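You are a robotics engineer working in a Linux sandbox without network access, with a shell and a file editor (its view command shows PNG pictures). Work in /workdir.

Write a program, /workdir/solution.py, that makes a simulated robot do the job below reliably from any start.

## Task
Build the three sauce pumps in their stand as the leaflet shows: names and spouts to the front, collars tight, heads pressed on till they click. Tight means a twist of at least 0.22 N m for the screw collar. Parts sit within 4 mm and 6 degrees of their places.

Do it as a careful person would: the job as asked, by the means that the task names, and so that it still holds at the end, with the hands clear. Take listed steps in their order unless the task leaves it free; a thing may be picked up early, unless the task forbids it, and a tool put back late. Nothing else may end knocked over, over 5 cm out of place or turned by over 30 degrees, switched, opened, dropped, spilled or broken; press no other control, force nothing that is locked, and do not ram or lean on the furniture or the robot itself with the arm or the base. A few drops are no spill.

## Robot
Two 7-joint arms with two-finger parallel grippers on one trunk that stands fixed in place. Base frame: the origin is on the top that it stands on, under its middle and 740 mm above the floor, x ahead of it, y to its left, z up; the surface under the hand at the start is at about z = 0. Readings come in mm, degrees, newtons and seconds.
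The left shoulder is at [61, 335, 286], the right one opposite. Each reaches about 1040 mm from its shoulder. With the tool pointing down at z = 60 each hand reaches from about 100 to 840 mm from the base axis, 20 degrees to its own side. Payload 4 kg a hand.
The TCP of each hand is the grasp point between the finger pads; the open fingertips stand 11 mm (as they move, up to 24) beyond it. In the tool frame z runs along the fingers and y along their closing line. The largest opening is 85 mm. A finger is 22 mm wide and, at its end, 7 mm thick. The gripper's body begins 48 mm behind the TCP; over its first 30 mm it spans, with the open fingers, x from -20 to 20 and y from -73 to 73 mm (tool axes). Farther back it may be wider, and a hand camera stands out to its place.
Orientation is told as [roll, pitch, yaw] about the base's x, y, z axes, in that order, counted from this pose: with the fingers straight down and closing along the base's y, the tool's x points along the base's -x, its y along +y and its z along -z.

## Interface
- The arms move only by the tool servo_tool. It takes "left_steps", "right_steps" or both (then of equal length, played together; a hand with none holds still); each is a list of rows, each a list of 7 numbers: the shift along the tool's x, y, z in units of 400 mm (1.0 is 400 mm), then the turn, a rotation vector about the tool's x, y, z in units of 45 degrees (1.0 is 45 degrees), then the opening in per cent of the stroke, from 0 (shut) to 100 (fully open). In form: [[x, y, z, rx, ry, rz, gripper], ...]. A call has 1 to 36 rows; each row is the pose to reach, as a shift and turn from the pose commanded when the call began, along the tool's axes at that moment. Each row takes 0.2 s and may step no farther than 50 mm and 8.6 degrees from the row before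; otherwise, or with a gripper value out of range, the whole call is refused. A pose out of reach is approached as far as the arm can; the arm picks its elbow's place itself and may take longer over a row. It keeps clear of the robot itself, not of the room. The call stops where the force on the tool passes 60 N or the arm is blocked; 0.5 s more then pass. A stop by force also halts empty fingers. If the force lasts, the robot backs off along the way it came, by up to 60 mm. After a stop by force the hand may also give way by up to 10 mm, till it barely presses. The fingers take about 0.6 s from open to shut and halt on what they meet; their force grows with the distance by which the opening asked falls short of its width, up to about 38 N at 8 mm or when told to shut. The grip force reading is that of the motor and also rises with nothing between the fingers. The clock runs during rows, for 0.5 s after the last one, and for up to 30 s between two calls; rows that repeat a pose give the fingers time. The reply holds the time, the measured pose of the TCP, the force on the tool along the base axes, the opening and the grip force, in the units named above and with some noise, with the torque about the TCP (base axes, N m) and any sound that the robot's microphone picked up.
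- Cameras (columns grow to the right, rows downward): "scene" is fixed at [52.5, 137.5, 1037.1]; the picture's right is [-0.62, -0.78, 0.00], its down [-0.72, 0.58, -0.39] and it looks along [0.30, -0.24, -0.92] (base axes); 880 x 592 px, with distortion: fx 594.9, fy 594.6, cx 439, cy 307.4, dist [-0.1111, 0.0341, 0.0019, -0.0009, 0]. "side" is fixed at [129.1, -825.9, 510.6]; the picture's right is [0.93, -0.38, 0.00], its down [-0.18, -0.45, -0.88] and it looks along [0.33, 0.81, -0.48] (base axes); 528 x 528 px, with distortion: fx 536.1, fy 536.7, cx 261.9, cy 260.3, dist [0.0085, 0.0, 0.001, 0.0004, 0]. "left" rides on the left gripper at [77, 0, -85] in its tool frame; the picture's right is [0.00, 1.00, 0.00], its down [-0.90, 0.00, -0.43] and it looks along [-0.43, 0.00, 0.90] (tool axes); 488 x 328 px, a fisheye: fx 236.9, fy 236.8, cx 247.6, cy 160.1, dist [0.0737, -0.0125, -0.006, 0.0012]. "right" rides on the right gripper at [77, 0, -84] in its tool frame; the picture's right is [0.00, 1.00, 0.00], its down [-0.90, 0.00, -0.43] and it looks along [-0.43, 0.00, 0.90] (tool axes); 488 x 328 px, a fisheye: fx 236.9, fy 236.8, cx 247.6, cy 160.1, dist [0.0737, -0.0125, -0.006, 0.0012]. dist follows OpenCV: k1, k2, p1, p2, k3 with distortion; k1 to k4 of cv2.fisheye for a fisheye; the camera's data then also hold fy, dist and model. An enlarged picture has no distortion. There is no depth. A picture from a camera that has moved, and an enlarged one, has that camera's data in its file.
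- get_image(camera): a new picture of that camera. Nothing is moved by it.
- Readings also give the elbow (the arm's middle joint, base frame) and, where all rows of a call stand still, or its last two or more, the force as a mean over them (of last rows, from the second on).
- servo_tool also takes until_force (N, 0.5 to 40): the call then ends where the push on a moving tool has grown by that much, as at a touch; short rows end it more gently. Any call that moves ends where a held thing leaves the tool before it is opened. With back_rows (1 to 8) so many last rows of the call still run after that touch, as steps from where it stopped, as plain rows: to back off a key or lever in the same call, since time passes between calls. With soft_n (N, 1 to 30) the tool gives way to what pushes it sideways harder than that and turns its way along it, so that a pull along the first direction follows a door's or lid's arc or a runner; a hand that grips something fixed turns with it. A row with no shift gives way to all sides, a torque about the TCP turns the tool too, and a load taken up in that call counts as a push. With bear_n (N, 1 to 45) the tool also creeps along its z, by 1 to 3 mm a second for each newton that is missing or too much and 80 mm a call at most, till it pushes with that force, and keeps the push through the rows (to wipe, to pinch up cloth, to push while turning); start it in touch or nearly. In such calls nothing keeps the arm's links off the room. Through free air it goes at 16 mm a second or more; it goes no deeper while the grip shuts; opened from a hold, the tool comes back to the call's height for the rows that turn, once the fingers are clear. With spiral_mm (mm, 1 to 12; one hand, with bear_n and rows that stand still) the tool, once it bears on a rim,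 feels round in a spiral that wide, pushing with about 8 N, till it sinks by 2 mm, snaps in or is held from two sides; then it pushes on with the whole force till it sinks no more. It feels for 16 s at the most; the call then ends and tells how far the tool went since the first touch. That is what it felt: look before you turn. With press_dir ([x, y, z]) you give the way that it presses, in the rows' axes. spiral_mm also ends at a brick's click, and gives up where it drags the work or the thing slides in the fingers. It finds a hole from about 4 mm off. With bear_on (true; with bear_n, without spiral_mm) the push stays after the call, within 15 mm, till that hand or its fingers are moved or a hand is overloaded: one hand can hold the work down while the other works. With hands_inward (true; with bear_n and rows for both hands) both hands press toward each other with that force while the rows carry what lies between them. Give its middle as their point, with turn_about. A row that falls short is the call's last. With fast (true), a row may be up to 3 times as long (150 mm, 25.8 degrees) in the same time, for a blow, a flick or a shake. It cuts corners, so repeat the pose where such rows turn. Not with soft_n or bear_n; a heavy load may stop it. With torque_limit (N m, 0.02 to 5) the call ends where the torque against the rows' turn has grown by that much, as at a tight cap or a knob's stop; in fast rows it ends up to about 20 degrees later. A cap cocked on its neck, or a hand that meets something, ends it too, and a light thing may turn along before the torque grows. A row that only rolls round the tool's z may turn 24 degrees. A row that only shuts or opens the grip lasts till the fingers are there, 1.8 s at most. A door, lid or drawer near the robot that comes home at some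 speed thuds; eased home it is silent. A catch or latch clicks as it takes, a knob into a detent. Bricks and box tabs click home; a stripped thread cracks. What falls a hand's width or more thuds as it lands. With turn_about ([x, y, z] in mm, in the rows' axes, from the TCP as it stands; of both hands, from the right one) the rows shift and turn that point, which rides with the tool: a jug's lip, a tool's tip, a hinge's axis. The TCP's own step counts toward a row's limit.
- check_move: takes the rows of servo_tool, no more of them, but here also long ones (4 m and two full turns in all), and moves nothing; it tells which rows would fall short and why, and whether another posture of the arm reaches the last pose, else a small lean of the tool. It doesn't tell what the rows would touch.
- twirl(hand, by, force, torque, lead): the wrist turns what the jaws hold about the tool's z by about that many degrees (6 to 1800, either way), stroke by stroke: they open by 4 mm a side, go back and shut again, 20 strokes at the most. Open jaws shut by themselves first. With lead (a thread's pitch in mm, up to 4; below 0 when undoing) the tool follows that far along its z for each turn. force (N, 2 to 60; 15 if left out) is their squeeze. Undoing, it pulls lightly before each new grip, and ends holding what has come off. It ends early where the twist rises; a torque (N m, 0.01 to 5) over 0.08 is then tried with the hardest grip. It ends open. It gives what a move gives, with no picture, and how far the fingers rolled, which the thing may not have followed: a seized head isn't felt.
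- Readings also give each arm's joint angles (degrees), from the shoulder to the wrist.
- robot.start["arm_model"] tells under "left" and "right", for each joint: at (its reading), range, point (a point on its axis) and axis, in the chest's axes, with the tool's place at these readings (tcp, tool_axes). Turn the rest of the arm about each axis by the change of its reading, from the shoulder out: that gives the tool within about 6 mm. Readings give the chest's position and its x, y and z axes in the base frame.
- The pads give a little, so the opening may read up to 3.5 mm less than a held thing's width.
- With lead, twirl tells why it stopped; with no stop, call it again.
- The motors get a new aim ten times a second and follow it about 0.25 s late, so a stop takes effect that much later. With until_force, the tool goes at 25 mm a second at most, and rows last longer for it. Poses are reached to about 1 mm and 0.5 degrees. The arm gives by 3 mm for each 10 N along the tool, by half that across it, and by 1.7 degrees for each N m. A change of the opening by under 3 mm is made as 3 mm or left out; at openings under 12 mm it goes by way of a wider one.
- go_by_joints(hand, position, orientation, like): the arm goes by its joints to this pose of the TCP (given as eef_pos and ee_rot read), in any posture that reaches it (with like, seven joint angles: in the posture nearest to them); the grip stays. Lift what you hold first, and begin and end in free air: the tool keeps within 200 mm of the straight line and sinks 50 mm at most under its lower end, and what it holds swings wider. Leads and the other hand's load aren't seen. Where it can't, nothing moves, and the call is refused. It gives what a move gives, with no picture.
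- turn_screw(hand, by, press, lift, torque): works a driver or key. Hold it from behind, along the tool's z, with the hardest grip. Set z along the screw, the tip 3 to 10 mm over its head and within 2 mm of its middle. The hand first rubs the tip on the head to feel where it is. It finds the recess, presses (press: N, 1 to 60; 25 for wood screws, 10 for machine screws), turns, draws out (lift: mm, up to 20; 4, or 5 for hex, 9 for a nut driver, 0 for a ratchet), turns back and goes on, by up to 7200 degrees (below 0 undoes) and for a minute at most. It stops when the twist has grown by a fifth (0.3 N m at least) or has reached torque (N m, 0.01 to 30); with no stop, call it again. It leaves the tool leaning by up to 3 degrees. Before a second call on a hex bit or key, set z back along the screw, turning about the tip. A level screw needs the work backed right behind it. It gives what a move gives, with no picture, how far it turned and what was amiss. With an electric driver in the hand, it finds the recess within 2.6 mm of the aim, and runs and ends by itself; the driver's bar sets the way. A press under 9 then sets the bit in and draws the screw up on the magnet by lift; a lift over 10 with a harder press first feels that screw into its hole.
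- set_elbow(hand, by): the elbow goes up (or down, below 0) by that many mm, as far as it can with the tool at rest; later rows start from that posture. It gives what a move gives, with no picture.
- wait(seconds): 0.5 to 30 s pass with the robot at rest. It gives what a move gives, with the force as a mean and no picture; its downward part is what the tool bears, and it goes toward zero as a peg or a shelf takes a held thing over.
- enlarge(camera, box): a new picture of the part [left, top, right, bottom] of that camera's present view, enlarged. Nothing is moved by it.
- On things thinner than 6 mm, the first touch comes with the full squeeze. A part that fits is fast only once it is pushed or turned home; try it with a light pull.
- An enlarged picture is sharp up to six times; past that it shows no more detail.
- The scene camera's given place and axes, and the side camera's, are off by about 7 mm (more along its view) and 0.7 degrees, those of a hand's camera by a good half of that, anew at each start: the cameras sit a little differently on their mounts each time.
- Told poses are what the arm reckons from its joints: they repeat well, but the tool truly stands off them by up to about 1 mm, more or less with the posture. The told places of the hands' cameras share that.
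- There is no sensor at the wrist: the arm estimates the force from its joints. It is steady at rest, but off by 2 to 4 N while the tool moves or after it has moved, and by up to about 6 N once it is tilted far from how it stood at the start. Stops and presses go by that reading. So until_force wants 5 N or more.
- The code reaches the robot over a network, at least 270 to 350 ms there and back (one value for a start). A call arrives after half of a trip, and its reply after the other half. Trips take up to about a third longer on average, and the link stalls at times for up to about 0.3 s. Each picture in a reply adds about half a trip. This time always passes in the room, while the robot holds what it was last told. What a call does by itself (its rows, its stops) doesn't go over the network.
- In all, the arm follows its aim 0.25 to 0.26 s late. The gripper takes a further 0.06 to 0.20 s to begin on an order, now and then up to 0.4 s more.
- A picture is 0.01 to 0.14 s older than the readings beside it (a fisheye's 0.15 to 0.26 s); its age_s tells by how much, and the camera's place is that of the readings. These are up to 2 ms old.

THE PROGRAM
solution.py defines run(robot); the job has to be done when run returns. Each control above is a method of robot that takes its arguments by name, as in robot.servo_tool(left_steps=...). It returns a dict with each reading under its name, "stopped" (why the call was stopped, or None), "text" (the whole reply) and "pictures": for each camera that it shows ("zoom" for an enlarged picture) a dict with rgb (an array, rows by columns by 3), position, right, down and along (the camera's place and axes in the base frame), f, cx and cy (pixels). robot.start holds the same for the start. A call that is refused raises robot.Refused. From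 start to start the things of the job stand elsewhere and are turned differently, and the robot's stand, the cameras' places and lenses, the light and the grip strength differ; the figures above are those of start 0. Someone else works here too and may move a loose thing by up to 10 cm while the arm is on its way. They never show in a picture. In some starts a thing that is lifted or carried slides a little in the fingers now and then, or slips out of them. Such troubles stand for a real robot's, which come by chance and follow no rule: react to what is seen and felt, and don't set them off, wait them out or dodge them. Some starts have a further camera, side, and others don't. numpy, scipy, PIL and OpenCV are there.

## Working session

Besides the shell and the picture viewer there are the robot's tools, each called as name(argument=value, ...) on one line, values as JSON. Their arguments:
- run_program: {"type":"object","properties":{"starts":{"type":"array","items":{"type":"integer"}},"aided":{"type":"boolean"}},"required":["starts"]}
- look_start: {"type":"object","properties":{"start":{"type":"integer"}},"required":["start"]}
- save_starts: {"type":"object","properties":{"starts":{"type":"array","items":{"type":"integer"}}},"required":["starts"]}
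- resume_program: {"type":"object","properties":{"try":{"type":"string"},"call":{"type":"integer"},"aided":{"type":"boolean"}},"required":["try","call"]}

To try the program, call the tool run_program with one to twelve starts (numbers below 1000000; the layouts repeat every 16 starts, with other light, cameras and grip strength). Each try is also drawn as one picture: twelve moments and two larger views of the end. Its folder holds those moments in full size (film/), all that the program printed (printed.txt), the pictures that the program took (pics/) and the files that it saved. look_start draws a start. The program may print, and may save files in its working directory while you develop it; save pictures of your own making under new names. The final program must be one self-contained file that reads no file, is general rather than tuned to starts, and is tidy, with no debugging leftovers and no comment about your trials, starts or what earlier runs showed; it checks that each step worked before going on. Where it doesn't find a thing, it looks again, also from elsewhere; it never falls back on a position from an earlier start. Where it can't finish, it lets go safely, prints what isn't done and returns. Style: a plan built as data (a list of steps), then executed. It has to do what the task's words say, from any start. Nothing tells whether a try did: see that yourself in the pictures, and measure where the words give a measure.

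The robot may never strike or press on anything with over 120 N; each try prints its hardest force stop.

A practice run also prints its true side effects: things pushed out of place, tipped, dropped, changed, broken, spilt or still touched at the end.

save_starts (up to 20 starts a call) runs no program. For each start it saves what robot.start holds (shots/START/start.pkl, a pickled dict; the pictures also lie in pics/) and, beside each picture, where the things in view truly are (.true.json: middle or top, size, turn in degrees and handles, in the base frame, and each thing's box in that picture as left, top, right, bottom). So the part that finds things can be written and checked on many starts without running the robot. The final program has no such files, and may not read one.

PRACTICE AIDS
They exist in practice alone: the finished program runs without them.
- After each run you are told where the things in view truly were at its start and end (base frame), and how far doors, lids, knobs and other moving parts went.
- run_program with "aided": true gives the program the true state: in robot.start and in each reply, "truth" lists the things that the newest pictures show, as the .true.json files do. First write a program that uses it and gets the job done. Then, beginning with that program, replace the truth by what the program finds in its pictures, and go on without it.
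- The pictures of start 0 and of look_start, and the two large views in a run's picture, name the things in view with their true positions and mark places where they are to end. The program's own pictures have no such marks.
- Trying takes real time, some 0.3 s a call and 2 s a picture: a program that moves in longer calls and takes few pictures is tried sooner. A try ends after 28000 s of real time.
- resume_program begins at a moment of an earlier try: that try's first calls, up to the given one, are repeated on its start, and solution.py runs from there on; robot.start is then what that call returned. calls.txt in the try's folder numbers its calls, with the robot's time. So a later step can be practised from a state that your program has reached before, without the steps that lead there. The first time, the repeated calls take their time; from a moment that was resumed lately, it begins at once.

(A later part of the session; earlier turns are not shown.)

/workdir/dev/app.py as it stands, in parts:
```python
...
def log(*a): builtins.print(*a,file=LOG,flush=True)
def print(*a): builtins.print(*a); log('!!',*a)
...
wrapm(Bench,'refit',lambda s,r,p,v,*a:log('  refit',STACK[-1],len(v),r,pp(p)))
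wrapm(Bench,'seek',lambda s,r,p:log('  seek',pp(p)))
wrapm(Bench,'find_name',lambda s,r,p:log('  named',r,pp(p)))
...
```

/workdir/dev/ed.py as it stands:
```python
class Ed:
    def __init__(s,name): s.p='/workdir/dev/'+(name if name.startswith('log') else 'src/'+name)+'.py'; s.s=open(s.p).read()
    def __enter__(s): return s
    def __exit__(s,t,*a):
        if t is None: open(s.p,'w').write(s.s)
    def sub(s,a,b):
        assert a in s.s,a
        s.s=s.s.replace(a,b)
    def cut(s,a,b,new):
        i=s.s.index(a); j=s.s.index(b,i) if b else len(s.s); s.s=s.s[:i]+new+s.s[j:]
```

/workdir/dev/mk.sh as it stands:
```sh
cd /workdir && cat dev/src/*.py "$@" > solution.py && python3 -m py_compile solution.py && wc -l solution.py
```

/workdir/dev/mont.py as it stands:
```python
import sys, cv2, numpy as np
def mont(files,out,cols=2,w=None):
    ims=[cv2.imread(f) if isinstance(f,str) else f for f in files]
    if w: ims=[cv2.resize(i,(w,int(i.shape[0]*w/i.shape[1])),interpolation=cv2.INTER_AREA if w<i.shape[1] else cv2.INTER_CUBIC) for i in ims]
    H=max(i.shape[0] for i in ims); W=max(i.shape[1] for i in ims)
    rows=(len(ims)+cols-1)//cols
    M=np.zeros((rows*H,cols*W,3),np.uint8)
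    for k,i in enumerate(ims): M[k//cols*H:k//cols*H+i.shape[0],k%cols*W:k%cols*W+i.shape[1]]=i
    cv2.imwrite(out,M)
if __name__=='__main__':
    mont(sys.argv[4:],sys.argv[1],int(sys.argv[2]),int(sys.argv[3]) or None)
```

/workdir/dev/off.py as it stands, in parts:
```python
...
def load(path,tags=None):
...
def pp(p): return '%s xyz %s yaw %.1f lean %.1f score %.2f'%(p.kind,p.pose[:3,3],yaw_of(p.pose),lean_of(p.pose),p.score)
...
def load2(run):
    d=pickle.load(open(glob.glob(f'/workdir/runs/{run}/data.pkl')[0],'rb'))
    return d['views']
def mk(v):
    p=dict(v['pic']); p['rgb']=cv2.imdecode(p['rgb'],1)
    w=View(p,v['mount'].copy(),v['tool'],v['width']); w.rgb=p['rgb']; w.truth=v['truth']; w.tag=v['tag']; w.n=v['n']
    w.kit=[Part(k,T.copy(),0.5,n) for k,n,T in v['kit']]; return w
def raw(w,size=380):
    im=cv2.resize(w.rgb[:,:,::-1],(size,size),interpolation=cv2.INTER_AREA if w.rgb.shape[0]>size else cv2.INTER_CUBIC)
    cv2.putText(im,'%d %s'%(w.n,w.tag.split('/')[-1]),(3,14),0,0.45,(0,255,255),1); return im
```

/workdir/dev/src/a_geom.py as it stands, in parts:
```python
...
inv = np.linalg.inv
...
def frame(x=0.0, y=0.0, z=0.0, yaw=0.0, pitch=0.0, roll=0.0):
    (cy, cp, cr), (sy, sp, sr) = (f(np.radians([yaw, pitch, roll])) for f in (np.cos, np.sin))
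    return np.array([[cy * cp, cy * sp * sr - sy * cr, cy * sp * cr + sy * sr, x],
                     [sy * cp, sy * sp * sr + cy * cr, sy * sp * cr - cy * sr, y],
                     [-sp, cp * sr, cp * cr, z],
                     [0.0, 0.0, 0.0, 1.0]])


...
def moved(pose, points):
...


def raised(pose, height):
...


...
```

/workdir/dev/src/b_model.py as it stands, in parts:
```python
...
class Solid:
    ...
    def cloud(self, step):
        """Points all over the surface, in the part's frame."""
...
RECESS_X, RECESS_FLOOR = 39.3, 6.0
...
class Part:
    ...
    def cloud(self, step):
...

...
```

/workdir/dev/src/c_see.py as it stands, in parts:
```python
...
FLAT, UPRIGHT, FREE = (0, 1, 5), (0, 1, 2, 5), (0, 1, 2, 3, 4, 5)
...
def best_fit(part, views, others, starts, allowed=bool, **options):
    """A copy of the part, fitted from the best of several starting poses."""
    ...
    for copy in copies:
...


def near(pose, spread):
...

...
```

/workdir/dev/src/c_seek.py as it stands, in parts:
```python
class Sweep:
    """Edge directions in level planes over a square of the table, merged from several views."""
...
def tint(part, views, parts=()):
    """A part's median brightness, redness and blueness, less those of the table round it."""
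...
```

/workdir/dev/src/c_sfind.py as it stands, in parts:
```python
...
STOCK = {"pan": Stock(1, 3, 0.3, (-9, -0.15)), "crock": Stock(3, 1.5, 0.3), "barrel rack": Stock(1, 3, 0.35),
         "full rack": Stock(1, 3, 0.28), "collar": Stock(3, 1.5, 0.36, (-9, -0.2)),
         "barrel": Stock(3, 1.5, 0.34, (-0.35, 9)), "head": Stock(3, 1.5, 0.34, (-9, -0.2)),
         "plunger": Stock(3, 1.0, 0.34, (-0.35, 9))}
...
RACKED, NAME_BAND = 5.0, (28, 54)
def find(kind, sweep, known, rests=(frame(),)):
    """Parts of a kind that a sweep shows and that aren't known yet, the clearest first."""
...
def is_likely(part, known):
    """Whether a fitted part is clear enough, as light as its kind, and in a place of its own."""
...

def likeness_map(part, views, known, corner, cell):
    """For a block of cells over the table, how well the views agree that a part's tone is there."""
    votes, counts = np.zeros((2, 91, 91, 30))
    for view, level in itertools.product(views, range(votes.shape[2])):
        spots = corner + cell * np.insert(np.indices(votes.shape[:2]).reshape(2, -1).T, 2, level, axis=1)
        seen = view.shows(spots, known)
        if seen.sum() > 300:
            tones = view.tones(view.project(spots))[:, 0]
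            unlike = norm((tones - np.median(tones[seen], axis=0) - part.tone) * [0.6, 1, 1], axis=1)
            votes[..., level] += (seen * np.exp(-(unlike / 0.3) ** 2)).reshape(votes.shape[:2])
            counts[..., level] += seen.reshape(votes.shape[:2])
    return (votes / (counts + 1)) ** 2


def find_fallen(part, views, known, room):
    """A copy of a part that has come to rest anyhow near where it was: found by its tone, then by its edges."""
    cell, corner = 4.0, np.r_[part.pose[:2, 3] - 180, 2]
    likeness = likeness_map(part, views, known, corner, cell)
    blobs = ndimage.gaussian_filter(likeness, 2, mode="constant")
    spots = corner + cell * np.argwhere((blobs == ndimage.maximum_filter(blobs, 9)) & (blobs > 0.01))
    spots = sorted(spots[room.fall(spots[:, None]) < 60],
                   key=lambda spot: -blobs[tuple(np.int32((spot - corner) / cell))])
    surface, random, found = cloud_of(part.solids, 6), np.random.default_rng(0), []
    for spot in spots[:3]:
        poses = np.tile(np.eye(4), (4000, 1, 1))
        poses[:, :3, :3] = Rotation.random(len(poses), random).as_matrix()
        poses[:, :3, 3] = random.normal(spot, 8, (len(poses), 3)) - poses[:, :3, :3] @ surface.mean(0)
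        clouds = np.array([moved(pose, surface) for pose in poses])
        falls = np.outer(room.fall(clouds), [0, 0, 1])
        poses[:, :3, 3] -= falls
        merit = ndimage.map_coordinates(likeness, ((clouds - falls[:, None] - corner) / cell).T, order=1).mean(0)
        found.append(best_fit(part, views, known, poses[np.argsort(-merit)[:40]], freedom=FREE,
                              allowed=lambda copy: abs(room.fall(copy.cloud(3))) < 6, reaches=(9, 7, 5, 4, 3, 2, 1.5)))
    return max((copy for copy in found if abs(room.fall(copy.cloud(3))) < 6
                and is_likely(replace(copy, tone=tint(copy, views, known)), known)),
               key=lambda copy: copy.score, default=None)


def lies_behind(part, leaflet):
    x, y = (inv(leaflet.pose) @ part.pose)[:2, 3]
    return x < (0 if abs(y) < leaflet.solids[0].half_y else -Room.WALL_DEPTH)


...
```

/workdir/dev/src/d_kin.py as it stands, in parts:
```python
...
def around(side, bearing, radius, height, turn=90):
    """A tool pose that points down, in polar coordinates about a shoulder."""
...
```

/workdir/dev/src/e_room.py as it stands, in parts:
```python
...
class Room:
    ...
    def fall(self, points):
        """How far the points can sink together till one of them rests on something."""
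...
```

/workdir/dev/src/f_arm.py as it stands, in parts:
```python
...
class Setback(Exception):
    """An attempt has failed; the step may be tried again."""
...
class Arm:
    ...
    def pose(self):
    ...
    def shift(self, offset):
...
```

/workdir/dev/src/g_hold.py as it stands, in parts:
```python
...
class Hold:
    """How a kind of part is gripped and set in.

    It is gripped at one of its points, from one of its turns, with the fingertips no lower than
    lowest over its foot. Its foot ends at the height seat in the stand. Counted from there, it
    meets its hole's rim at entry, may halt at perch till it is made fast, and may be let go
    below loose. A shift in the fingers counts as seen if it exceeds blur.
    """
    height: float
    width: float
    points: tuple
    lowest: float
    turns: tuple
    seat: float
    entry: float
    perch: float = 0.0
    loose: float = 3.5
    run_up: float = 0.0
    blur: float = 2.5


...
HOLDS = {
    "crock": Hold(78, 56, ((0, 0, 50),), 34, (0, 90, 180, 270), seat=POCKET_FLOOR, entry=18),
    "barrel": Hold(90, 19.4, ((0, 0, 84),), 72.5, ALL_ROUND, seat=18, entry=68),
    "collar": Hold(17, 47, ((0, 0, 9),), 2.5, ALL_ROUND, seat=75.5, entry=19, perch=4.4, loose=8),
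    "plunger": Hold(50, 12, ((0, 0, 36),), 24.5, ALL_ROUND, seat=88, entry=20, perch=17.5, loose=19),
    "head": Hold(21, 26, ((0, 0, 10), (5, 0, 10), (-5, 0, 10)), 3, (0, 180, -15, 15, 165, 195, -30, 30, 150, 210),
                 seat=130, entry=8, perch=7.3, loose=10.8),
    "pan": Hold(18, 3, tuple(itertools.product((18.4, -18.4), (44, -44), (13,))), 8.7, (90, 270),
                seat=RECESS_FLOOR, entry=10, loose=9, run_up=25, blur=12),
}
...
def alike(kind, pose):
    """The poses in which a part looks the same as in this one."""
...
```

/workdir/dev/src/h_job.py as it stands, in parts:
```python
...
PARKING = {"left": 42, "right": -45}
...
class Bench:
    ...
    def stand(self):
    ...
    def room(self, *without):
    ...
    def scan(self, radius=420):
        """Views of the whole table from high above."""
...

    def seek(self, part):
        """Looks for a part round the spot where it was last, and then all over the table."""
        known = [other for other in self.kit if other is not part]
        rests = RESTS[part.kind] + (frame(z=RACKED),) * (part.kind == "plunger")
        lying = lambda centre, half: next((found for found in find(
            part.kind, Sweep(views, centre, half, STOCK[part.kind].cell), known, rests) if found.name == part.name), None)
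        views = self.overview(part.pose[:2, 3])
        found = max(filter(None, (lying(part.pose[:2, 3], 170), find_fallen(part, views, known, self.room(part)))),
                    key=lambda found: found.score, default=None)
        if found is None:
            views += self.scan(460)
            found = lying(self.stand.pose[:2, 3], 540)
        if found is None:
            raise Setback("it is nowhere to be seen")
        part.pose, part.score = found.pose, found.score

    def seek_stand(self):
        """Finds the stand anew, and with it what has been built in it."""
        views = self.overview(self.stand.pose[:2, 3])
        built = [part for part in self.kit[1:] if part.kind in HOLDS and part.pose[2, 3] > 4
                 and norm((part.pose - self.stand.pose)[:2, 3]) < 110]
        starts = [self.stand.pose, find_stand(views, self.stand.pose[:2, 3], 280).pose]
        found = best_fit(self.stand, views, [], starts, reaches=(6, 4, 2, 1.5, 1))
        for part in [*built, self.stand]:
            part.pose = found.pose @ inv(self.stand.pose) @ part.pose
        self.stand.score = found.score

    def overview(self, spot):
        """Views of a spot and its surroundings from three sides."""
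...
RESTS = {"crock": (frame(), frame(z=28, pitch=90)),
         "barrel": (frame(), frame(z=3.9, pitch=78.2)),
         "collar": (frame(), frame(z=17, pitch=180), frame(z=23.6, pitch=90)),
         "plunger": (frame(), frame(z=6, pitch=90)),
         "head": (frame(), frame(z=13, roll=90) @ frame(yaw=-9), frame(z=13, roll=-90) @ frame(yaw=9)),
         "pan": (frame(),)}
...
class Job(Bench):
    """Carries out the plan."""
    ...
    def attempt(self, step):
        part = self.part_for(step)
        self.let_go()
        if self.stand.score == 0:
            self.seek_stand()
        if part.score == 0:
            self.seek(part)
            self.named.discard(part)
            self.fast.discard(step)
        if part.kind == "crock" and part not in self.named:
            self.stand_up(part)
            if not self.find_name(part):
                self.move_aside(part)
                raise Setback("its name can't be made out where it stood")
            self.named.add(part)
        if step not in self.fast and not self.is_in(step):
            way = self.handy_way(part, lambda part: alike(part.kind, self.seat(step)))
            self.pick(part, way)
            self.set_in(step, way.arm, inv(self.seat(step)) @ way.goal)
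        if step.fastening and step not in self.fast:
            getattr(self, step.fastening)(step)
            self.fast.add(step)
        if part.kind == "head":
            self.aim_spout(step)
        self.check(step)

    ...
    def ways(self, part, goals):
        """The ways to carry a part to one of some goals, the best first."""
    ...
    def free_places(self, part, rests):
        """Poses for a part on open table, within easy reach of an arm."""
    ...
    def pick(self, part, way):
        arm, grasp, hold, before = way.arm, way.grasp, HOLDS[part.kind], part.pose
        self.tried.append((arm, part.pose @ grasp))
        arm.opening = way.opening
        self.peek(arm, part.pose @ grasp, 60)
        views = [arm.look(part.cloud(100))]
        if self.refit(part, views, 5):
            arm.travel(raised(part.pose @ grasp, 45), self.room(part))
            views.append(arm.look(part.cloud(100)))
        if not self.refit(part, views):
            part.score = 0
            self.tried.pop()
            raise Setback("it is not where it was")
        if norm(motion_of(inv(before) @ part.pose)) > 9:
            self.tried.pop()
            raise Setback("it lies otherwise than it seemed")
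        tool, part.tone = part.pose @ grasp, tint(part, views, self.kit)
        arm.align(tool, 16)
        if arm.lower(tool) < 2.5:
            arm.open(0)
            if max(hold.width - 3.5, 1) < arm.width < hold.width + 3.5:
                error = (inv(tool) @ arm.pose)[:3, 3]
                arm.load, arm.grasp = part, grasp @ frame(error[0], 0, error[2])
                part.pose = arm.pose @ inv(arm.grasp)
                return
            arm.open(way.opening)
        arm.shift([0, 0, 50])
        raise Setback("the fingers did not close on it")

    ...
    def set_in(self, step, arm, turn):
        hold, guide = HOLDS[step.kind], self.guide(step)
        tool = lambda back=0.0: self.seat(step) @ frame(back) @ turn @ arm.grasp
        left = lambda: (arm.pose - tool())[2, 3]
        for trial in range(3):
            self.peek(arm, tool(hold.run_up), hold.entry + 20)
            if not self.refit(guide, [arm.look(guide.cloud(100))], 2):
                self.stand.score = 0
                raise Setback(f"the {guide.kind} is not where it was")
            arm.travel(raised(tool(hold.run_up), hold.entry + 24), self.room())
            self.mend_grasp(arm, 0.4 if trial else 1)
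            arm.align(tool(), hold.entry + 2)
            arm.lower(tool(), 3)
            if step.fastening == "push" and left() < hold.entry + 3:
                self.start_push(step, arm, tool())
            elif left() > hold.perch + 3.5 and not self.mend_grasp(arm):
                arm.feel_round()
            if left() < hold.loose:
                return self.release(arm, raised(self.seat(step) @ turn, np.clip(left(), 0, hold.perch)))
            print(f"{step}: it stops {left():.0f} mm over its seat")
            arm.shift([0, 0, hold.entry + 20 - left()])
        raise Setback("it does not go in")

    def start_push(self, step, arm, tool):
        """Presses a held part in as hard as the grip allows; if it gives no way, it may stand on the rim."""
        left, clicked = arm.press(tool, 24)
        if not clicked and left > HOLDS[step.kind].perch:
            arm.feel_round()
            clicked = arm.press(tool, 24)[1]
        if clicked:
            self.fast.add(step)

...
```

resume_program(try="017_start73", call=594, aided=true)

```text
start 73: the program ran to its end; ended at 1698 s after 207 calls; force stops 0; side effects: none; picture: runs/019_start73/film.png
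truly, at the start (base frame, mm): pump stand middle [456.0, -471.0, 13.0], turned -90.0 degrees; steak crock middle [567.0, -68.0, 39.0], turned -115.0 degrees; pump barrel middle [127.0, -656.0, 45.0], turned -28.0 degrees; pump plunger middle [322.0, -701.0, 30.0], turned -92.0 degrees; chili crock middle [450.0, -243.0, 39.0], turned -86.0 degrees; pump barrel middle [600.0, -758.0, 45.0], turned 24.0 degrees; pump plunger middle [388.0, -704.0, 30.0], turned -92.0 degrees; mustard crock middle [563.0, -179.0, 39.0], turned -156.0 degrees; pump barrel middle [519.0, -749.0, 45.0], turned -159.0 degrees; pump plunger middle [454.0, -706.0, 30.0], turned -92.0 degrees; drip pan middle [216.0, -473.0, 9.0], turned 32.0 degrees; screw collar middle [384.0, -106.0, 9.0], turned -117.0 degrees; pump head middle [237.0, -651.0, 11.0], turned -115.0 degrees; screw collar middle [334.0, -277.0, 9.0], turned 108.0 degrees; pump head middle [373.0, -640.0, 11.0], turned -94.0 degrees; screw collar middle [191.0, -242.0, 9.0], turned -102.0 degrees
truly, at the end (base frame, mm): pump stand middle [456.0, -471.0, 13.0], turned -90.0 degrees; steak crock middle [482.0, -384.0, 47.0], turned -89.0 degrees; pump barrel middle [481.0, -559.0, 63.0], turned -87.0 degrees; pump plunger middle [321.0, -551.0, 10.0], turned 99.0 degrees; chili crock middle [481.0, -472.0, 47.0], turned -90.0 degrees; pump barrel middle [481.0, -473.0, 63.0], turned -97.0 degrees; pump plunger middle [348.0, -446.0, 10.0], turned -43.0 degrees; mustard crock middle [481.0, -559.0, 47.0], turned -90.0 degrees; pump barrel middle [482.0, -383.0, 63.0], turned 127.0 degrees; pump plunger middle [208.0, -413.0, 10.0], turned -77.0 degrees; drip pan middle [416.0, -476.0, 19.0], turned -90.0 degrees; screw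 collar middle [481.0, -559.0, 84.0], turned 82.0 degrees; pump head middle [301.0, -582.0, 10.0], turned -32.0 degrees; screw collar middle [482.0, -384.0, 84.0], turned -96.0 degrees; pump head middle [346.0, -410.0, 10.0], turned -176.0 degrees; screw collar middle [481.0, -472.0, 84.0], turned 129.0 degrees
OFF (0, 0) 1 z 39.3 (array([ 0.7, -0.8,  0. ]), 0, [6.0, 24.0], -90.0) [0.7 0.  0.3]
OFF (0, 4) 1 z 38.7 (array([ 1.6, -0.5,  0. ]), 0, [6.0, 24.0], -90.0) [1.4 1.2 0.1]
OFF (0, -4.5) 1 z 42.1 (array([ 0.6, -5.4,  4. ]), 2, [6.0, 31.0], -90.0) [2.8 0.  0.1]
OFF (3.5, 0) 1 z 39.9 (array([ 0.5, -1.8,  0. ]), 0, [6.0, 24.0], -90.0) [1.3 0.  0. ]
OFF (-3.5, 0) 1 z 43.2 (array([-2.2, -0.5,  4. ]), 12, [6.0, 31.0], -90.0) [4.1 5.5 8.2]
it sits 4 mm aside, 6 mm high and 8 degrees off
OFF (0, 0, 0, 1.8) 1 z 42.1 (array([-0.3, -0.3,  0. ]), 0, [6.0, 24.0], -90.0) [0.8 0.  0.7]
OFF (0, 4.5) 0 z 44.3 (array([0.9, 4.6, 4. ]), 2, [6.0, 31.0], -90.0) [5.9 4.5 0.3]
it sits 6 mm aside, 4 mm high and 0 degrees off
no hand can take it as it lies
it lies otherwise than it seemed
```

View /workdir/runs/019_start73/film.png

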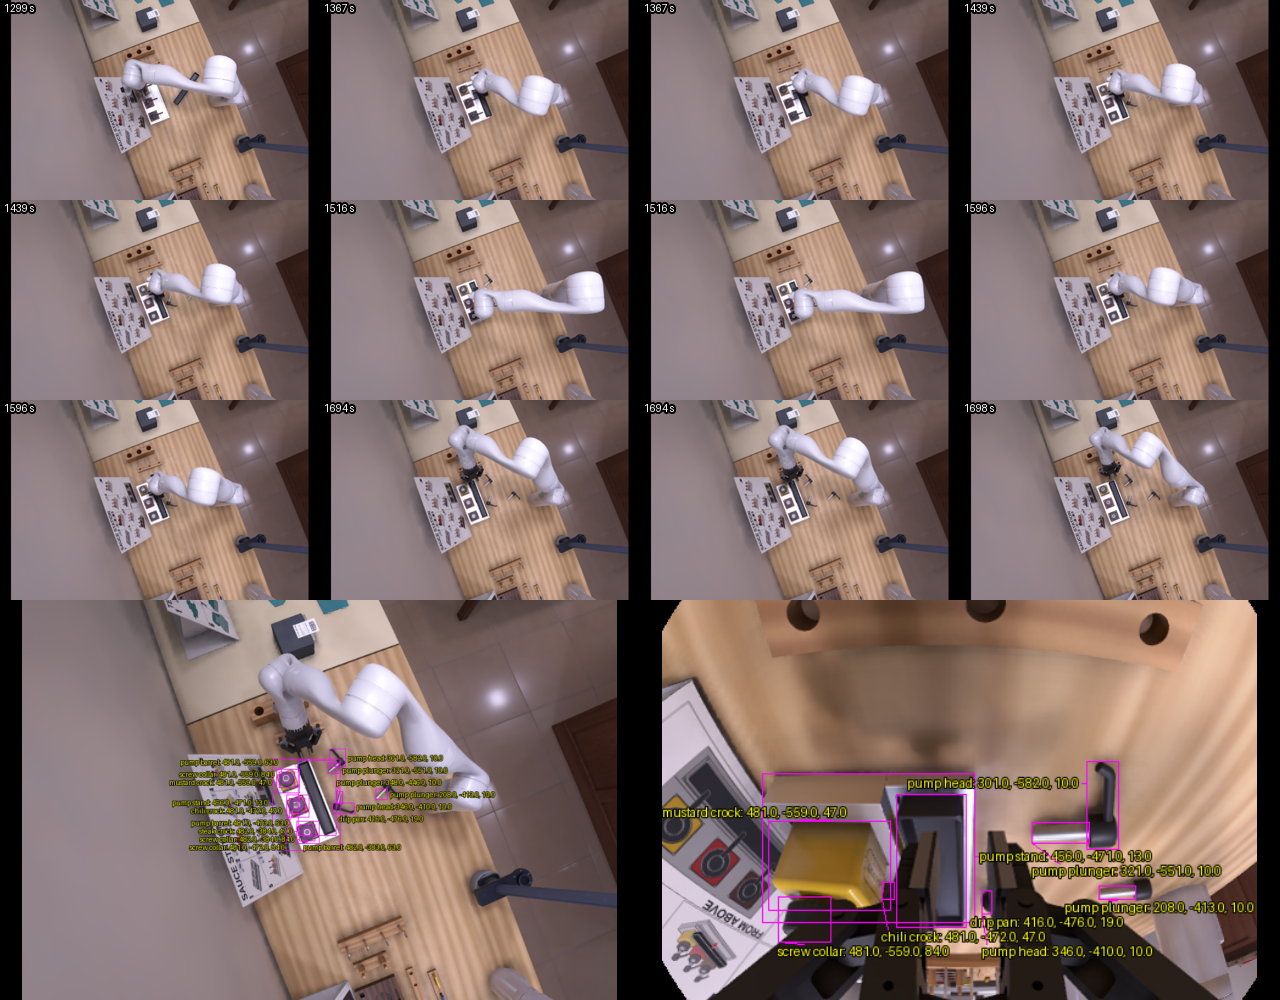

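```bash
cd /workdir && tail -45 runs/019_start73/log.txt | cut -c1-215
```

```text
  -> -0.3607008325386474
   #171 r pick servo 1  t 1618 [ 399.6 -516.    39.4] [-0.3  0.1 90.5] F [ 0.5 -0.6  0.5] w 3.2 q [-16  36  17 118 -22  28 -40] 
   #172 r set_in/peek servo 12  t 1622 [ 374.4 -459.1  189.3] [ 0.3  0.1 89.4] F [ 0.1 -1.2  0.1] w 2.9 q [ -1  14  26 116  -7  52 -60] 
   #173 picture 45 f 333
  refit set_in 1 True stand [ 456.2 -471.6    0. ] yaw 179.6 lean 0.0 sc 0.69 | true-est [-0.2  0.6  0. ] dyaw 0 tilt 0 z [0.0, 26.0]
   #174 r set_in servo 10  t 1626 [ 373.  -519.7   73.3] [-0.3  0.  89.5] F [-2.4  0.2 -0.9] w 2.9 q [-16  30  21 121 -20  32 -39] 
   #175 picture 46 f 253
  inhand False pan [ 392.  -475.8   40. ] yaw -0.5 lean 0.3 sc 0.83 | true-est [-1.9 -0.2 -1. ] dyaw -180 tilt 3 z [38.0, 59.0]
   #176 r set_in/align servo 6 {'until_force': 8} t 1629 [ 398.4 -519.8   60.4] [ 0.2 -0.1 89.9] F [-0.8 -1.4 -1.3] w 2.9 q [-15  34  21 117 -21  33 -40] 
   #177 r set_in/align servo 1 {'until_force': 8} t 1630 [ 398.5 -520.1   57.2] [ 0.2 -0.1 89.8] F [-2.5  0.7 -0.6] w 2.9 q [-15  34  20 117 -21  33 -40] 
   #178 r set_in/lower servo 7 {'until_force': 7} t 1632 [ 398.4 -520.3   45.2] [-0.4  0.6 89.1] F [0.1 0.1 0.5] w 3.2 q [-15  35  20 118 -23  29 -40] stopped in row 7 (right hand): the force on the tool changed by 
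  -> 5.800000000000004
   #179 picture 47 f 253
  inhand False pan [ 417.7 -476.9   11.5] yaw -0.9 lean 0.7 sc 0.83 | true-est [-0.7 -0.2 -0.5] dyaw 180 tilt 2 z [9.0, 32.0]
   #180 r set_in servo 1  t 1635 [ 397.7 -520.1   44.3] [-0.1 -0.1 89.6] F [ 0.1  0.2 -1.7] w 12.0 q [-16  36  19 118 -23  30 -39] 
   #181 r check servo 6  t 1637 [ 417.3 -470.2  196.4] [ 0.   0.3 89.5] F [-1.1 -0.1 -2.9] w 12.0 q [  0  18  27 108 -10  56 -58] 
   #182 picture 48 f 404
   #183 r check/peek servo 3  t 1640 [ 416.9 -411.6  215.6] [-0.1 -0.1 89.6] F [-0.8 -0.3 -2.3] w 12.0 q [  8  14  26 110  -8  58 -69] 
   #184 picture 49 f 502
  refit check 2 True pan [ 415.8 -477.1   10.5] yaw -0.6 lean 0.0 sc 0.77 | true-est [ 0.2  1.1 -0.5] dyaw -179 tilt 2 z [6.0, 31.0]
  setback it sits 6 mm aside, 4 mm high and 0 degrees off
!! OFF (0, 4.5) 0 z 44.3 (array([0.9, 4.6, 4. ]), 2, [6.0, 31.0], -90.0) [5.9 4.5 0.3]
!! it sits 6 mm aside, 4 mm high and 0 degrees off
  setback no hand can take it as it lies
!! no hand can take it as it lies
   #185 r seek/overview servo 9  t 1646 [ 416.2 -477.4  230.5] [ 0.   0.1 27.5] F [-0.2  0.7 -2.3] w 85.1 q [   9   17   41  105  -13   63 -116] 
   #186 r seek/overview set_e  {'by': 300} t 1648 [ 416.  -477.3  230.2] [ 0.   0.1 27.6] F [-0.2  0.3 -0.4] w 85.1 q [  -8   15   18  104   -5   62 -124] 
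   #187 picture 50 f 321
   #188 picture 51 f 331
   #189 r seek/overview servo 10  t 1652 [ 415.9 -476.9  229.5] [  0.3   0.  107.4] F [-1.4  0.7 -0.4] w 85.1 q [-19  15   5 104  -1  61 -49] 
   #190 picture 52 f 321
   #191 picture 53 f 331
   #192 r seek/overview servo 18  t 1658 [ 416.  -477.3  229.6] [   0.3    0.1 -112.3] F [ 1.1  1.6 -2.3] w 85.1 q [-40  16 -22 104   7  61  83] 
   #193 picture 54 f 321
   #194 picture 55 f 331
  seek pan [ 419.6 -572.     0. ] yaw -0.1 lean 0.0 sc 0.39 | true-est [-3.6 96.  10. ] dyaw -180 tilt 2 z [6.0, 31.0]
   #195 r pick/peek servo 21  t 1694 [ 401.3 -571.3  187.3] [  0.1 -24.   89.8] F [-0.5 -0.8 -0.5] w 21.3 q [-38  34  15  88 -23  79 -30] 
   #196 picture 56 f 550
  refit pick 1 True pan [ 414.8 -571.7    0. ] yaw -0.4 lean 0.0 sc 0.47 | true-est [ 1.2 95.7 10. ] dyaw -180 tilt 2 z [6.0, 31.0]
   #197 r handy_way/pick servo 4  t 1697 [ 396.  -625.2   80.9] [  0.  -24.1  89.5] F [ 0.2 -0.5 -0.9] w 21.3 q [-43  47  14  86 -26  71 -22] 
   #198 picture 57 f 352
  refit pick 2 True pan [ 415.  -567.4    9.9] yaw -0.6 lean 0.0 sc 0.45 | true-est [ 1.  91.4  0.1] dyaw -179 tilt 2 z [6.0, 31.0]
  setback it lies otherwise than it seemed
!! it lies otherwise than it seemed
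end real 618 cpu 97 mem 645
```

```bash
cd /workdir && grep -n -E 'OFF|spiral|first touch|^  -> ' runs/019_start73/log.txt | cut -c1-150 | sed -e "s/'press_dir.*//" | head -50; cat > dev/t37.py <<'E'
from off import *
vs=load2('019_start73'); ch=[mk(v) for v in vs if v['tag'].startswith('check')]
ims=[]
for a,b in zip(ch[::2],ch[1::2]):
    kit=[p for p in a.kit if p.kind not in('head','plunger') or a.n<45]; stand=kit[0]; pan=[p for p in kit if p.kind=='pan'][0]
    seat=stand.pose@frame(RECESS_X,0,RECESS_FLOOR)
    t=[t for t in b.truth if t['name']=='drip pan'][0]
    out=[]
    for name,T in (('flat',frame()),('end+',frame(0,4,3.5,roll=1.6)),('end-',frame(0,-4,3.5,roll=-1.6)),('side+',frame(3,0,3.7,pitch=-11)),('side-',frame(-3,0,3.7,pitch=11)),('top',frame(0,0,7))):
        f=best_fit(pan,[a,b],kit,near(seat@T,3),reaches=(4,2.5,1.5,1,1))
        out.append('%s %.2f %s'%(name,f.score,(inv(seat)@f.pose)[:2,3].round(1)))
    print(moved(inv(seat),np.array(t['centre'])-[0,0,9]).round(1),t['tilt'],' | '.join(out))
    ims+=[raw(a),raw(b)]
mont(ims[:8],'/workdir/dev/o.png',4,380)
E
cd dev && OMP_NUM_THREADS=1 python t37.py
```

```text
12:  -> 0.07128933561018869
20:  -> 0.099999999999973
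33:  -> -0.4607008325386488
45:  -> -0.7999999999999972
54:!! OFF (0, 0) 1 z 39.3 (array([ 0.7, -0.8,  0. ]), 0, [6.0, 24.0], -90.0) [0.7 0.  0.3]
68:  -> -0.6607008325386516
83:  -> 4.900000000000006
86:   #62 r set_in servo 2 {'bear_n': 10, 'spiral_mm': 4, 
87:         ['the right tool went since the first touch: [-1.2, 3.9, -4.8]']
95:!! OFF (0, 4) 1 z 38.7 (array([ 1.6, -0.5,  0. ]), 0, [6.0, 24.0], -90.0) [1.4 1.2 0.1]
106:  -> -0.9156233427815366
117:  -> 3.4549225102428878
125:!! OFF (0, -4.5) 1 z 42.1 (array([ 0.6, -5.4,  4. ]), 2, [6.0, 31.0], -90.0) [2.8 0.  0.1]
137:  -> -0.7496404141232276
151:  -> 8.788939581584572
154:   #108 r set_in servo 2 {'bear_n': 10, 'spiral_mm': 4, 
155:         ['the right tool went since the first touch: [2.7, 1.6, -7.0]']
163:!! OFF (3.5, 0) 1 z 39.9 (array([ 0.5, -1.8,  0. ]), 0, [6.0, 24.0], -90.0) [1.3 0.  0. ]
176:  -> -0.26070083253865306
187:  -> 7.099999999999994
190:   #132 r set_in servo 2 {'bear_n': 10, 'spiral_mm': 4, 
191:         ['the right tool went since the first touch: [-2.4, -0.1, -5.0]']
200:!! OFF (-3.5, 0) 1 z 43.2 (array([-2.2, -0.5,  4. ]), 12, [6.0, 31.0], -90.0) [4.1 5.5 8.2]
213:  -> -0.6612805844646275
224:  -> 9.646872607211847
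227:   #156 r set_in servo 2 {'bear_n': 10, 'spiral_mm': 4, 
228:         ['the right tool went since the first touch: [-0.7, 1.0, -6.3]']
236:!! OFF (0, 0, 0, 1.8) 1 z 42.1 (array([-0.3, -0.3,  0. ]), 0, [6.0, 24.0], -90.0) [0.8 0.  0.7]
249:  -> -0.3607008325386474
260:  -> 5.800000000000004
270:!! OFF (0, 4.5) 0 z 44.3 (array([0.9, 4.6, 4. ]), 2, [6.0, 31.0], -90.0) [5.9 4.5 0.3]
[ 0.7 -0.8  0. ] 0 flat 0.76 [ 0.7 -0.2] | end+ 0.75 [ 0.4 -0.2] | end- 0.71 [ 0.3 -0.3] | side+ 0.76 [ 3.9 -0.3] | side- 0.70 [-2.7 -0.4] | top 0.75 [ 0.  -1.4]
[ 1.6 -0.5  0. ] 0 flat 0.64 [1.9 0. ] | end+ 0.62 [0.1 0. ] | end- 0.64 [ 1.7 -2.7] | side+ 0.79 [ 4.6 -0.5] | side- 0.65 [-3.6 -2.3] | top 0.71 [ 0.6 -1.2]
[ 0.6 -5.4  4. ] 2 flat 0.75 [ 1.1 -0.3] | end+ 0.68 [0.9 0.9] | end- 0.81 [ 1.  -5.3] | side+ 0.75 [ 4.1 -0.9] | side- 0.59 [-3.2 -3.2] | top 0.73 [ 0.4 -4.2]
[ 0.5 -1.8  0. ] 0 flat 0.79 [ 0.7 -1.1] | end+ 0.77 [ 0.3 -1.4] | end- 0.76 [ 0.3 -1.2] | side+ 0.79 [ 3.8 -2.4] | side- 0.70 [-3.  -2.5] | top 0.80 [-0.  -2.3]
[-2.2 -0.5  4. ] 12 flat 0.68 [0.9 0.2] | end+ 0.66 [-0.1 -0.1] | end- 0.69 [ 0.1 -0.1] | side+ 0.71 [ 3.9 -0.3] | side- 0.72 [-5.1 -0.1] | top 0.72 [ 0.1 -0.3]
[-0.3 -0.3  0. ] 0 flat 0.74 [-0.1  0.6] | end+ 0.74 [-0.1  0.7] | end- 0.72 [-0.4  0. ] | side+ 0.71 [ 3.5 -0.1] | side- 0.67 [-3.4  1.9] | top 0.74 [-0.3 -0.8]
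[0.9 4.6 4. ] 2 flat 0.60 [0.5 4.5] | end+ 0.64 [0.7 6.5] | end- 0.58 [-0.1 -0.5] | side+ 0.72 [ 4.5 -0.4] | side- 0.61 [-3.4  4.3] | top 0.63 [0.2 3.2]
```

View /workdir/dev/o.png

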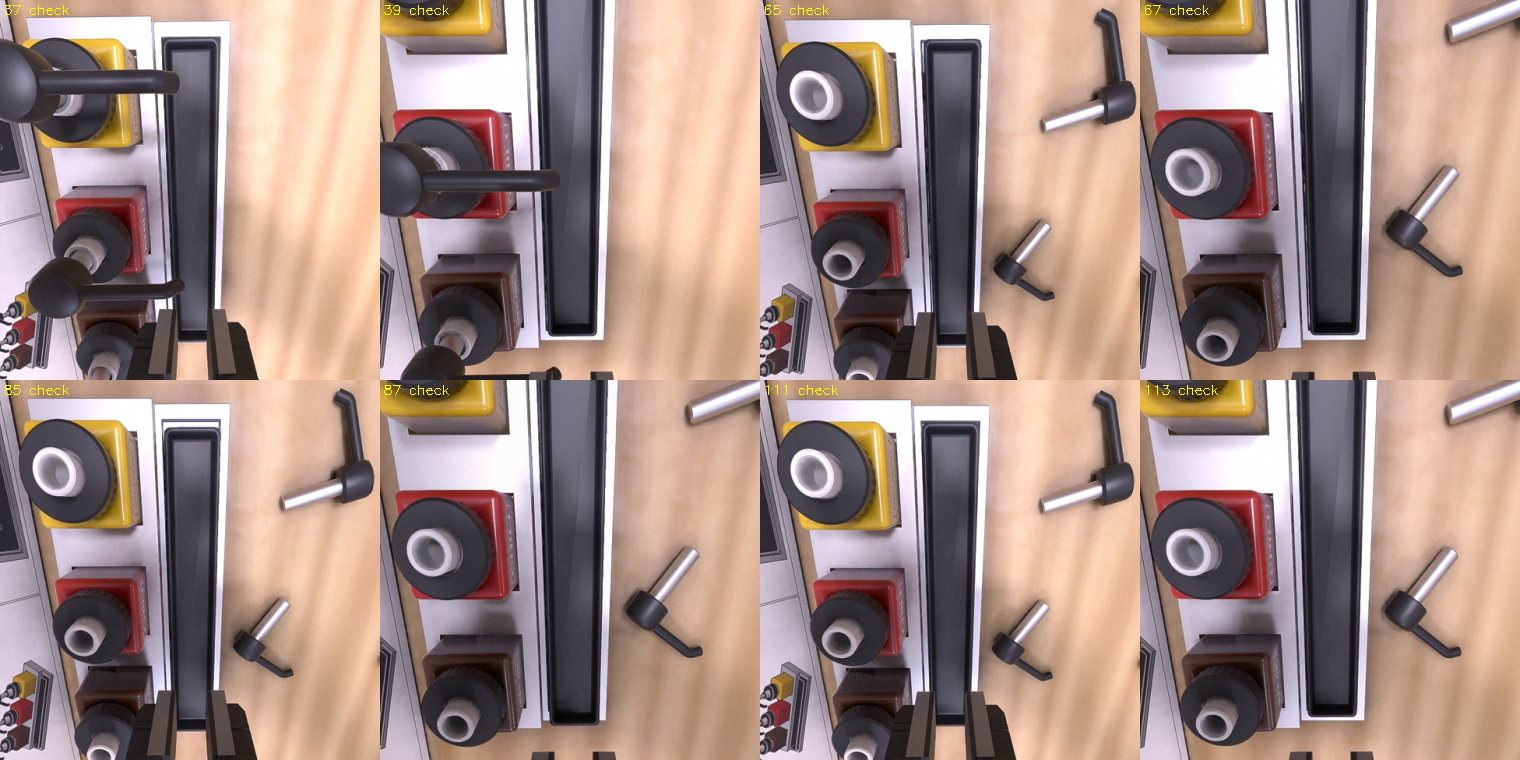

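```bash
cd /workdir && cat > dev/e1.py <<'E'
from ed import Ed
with Ed('g_hold') as e:
    e.sub('''    meets its hole's rim at entry, may halt at perch till it is made fast, and may be let go
    below loose. A shift in the fingers counts as seen if it exceeds blur.
''','''    meets its hole's rim at entry, may halt at perch till it is made fast, is felt into its hole
    if it stops above snag, and may be let go below loose. It comes down run_up in front of its
    place. A shift in the fingers counts as seen if it exceeds blur.
''')
    e.sub('''    loose: float = 3.5
''','''    snag: float = 3.5
    loose: float = 3.5
''')
    e.sub('perch=4.4, loose=8)','perch=4.4, snag=8, loose=8)')
    e.sub('perch=17.5, loose=19)','perch=17.5, snag=19, loose=19)')
    e.sub('perch=7.3, loose=10.8)','perch=7.3, snag=10.8, loose=10.8)')
    e.sub('itertools.product((18.4, -18.4), (44, -44), (13,))), 8.7, (90, 270),','itertools.product((18.4, -18.4), (44, -44, 38, -38, 50, -50), (13,))), 8.7, (90, 270),')
    e.sub('entry=10, loose=9,','entry=10, snag=1.5, loose=9,')
with Ed('h_job') as e:
    e.sub('left() > hold.perch + 3.5 and','left() > hold.snag and')
    e.sub('np.clip(left(), 0, hold.perch)))','max(left(), 0)))')
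    e.sub('''            arm.shift([0, 0, hold.entry + 20 - left()])
        raise Setback("it does not go in")
''','''            arm.shift([0, 0, hold.entry + 20 - left()])
            self.draw_out(arm)
        raise Setback("it does not go in")

    def draw_out(self, arm):
        """Takes a held pan that lies under the spouts out to the front, where it can be lifted."""
        hold, points = HOLDS[arm.load.kind], moved(inv(self.stand.pose @ frame(RECESS_X)), arm.load.cloud(100))
        if hold.run_up and (np.abs(points.mean(0)[:2]) < (45, 230)).all():
            arm.shift([0, 0, max(hold.seat + hold.entry + 16 - points[:, 2].min(), 0)])
            arm.shift(self.stand.pose[:3, 0] * max(hold.run_up - 18 - points[:, 0].min(), 0))
''')
    e.sub('''                part.pose = arm.pose @ inv(arm.grasp)
                return
''','''                part.pose = arm.pose @ inv(arm.grasp)
                return self.draw_out(arm)
''')
    e.cut('    def seek(self, part):','    def seek_stand','''    def seek(self, part, *places):
        """Looks for a part where it was last and at some places, then round there, and then all over the table."""
        known = [other for other in self.kit if other is not part]
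        rests = RESTS[part.kind] + (frame(z=RACKED),) * (part.kind == "plunger")

        def lying(centre, half):
            sweep = Sweep(views, centre, half, STOCK[part.kind].cell)
            return [found for found in find(part.kind, sweep, known, rests) if found.name == part.name]

        views = self.overview(part.pose[:2, 3])
        finds = [*find_at(part, views, known, [part.pose, *places]), *lying(part.pose[:2, 3], 170),
                 *find_fallen(part, views, known, self.room(part))]
        if not finds:
            views += self.scan(460)
            finds = lying(self.stand.pose[:2, 3], 540)
        if not finds:
            raise Setback("it is nowhere to be seen")
        found = max(finds, key=lambda found: found.score)
        part.pose, part.score = found.pose, found.score

''')
    e.sub('''        if part.score == 0:
            self.seek(part)
            self.named''','''        if part.score == 0:
            self.seek(part, raised(self.seat(step), HOLDS[part.kind].perch))
            self.named''')
with Ed('c_sfind') as e:
    e.sub('''def likeness_map(''','''def find_at(part, views, known, poses):
    """Copies of a part that the views show at or near some poses."""
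    copies = [best_fit(part, views, known, near(pose, 4), freedom=UPRIGHT) for pose in poses]
    return [copy for copy in copies if copy.score > 0.5 and is_likely(replace(copy, tone=tint(copy, views, known)), [])]


def likeness_map(''')
    e.sub('"""A copy of a part that has come','"""Copies of a part that has come')
    e.cut('    return max((copy for copy in found if abs','def lies_behind','''    return [copy for copy in found if abs(room.fall(copy.cloud(3))) < 6
            and is_likely(replace(copy, tone=tint(copy, views, known)), known)]


''')
with Ed('log') as e:
    e.sub("lambda s,r,p:log('  seek'","lambda s,r,p,*a:log('  seek'")
E
cd dev && python e1.py && cat > t38.py <<'E'
from off import *
vs=load2('019_start73'); ov=[mk(v) for v in vs if v['tag'].startswith('seek')]
kit=[p for p in ov[0].kit]; pan=[p for p in kit if p.kind=='pan'][0]; known=[p for p in kit if p is not pan]
seat=kit[0].pose@frame(RECESS_X,0,RECESS_FLOOR)
for c in find_at(pan,ov,known,[pan.pose,seat]): print(pp(c))
job=Job.__new__(Job); job.kit=kit; job.worktop=np.vstack([p.cloud(100) for p in mk(vs[0]).kit]); job.tried=[]
class A: pass
job.arms=[]
for s in ('left','right'):
    a=A(); a.side=s; a.load=None; a.pose=around(s,PARKING[s],420,320); job.arms.append(a)
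for off in [(0,0,0),(0,5,3.5),(0,-6,3.5),(0,9,3.5),(5,0,7),(-5,0,7)]:
    pan.pose=seat@frame(*off); t=time.time()
    w=job.ways(pan,alike('pan',seat)); t1=time.time(); w2=job.ways(pan,job.free_places(pan,RESTS['pan']))
    print(off,len(w),w and (round(w[0].cost),w[0].grasp[:3,3]),len(w2),'%.1f %.1f s'%(t1-t,time.time()-t1))
E
OMP_NUM_THREADS=1 python t38.py
```

```text
pan xyz [ 415.72 -477.46   11.44] yaw -0.6 lean 0.0 score 0.65
pan xyz [ 415.95 -476.57   12.04] yaw 179.5 lean 0.0 score 0.59
(0, 0, 0) 4 (61, array([18.4 , 44.  , 33.06])) 38 0.4 0.5 s
(0, 5, 3.5) 0 [] 37 0.4 0.5 s
(0, -6, 3.5) 0 [] 36 0.4 0.5 s
(0, 9, 3.5) 0 [] 37 0.4 0.5 s
(5, 0, 7) 4 (54, array([ 18.4 , -44.  ,  33.06])) 111 0.4 0.6 s
(-5, 0, 7) 3 (81, array([18.4 , 44.  , 33.06])) 29 0.4 0.5 s
```

```bash
cd /workdir && sh dev/mk.sh dev/log.py
```

```text
1756 solution.py
```

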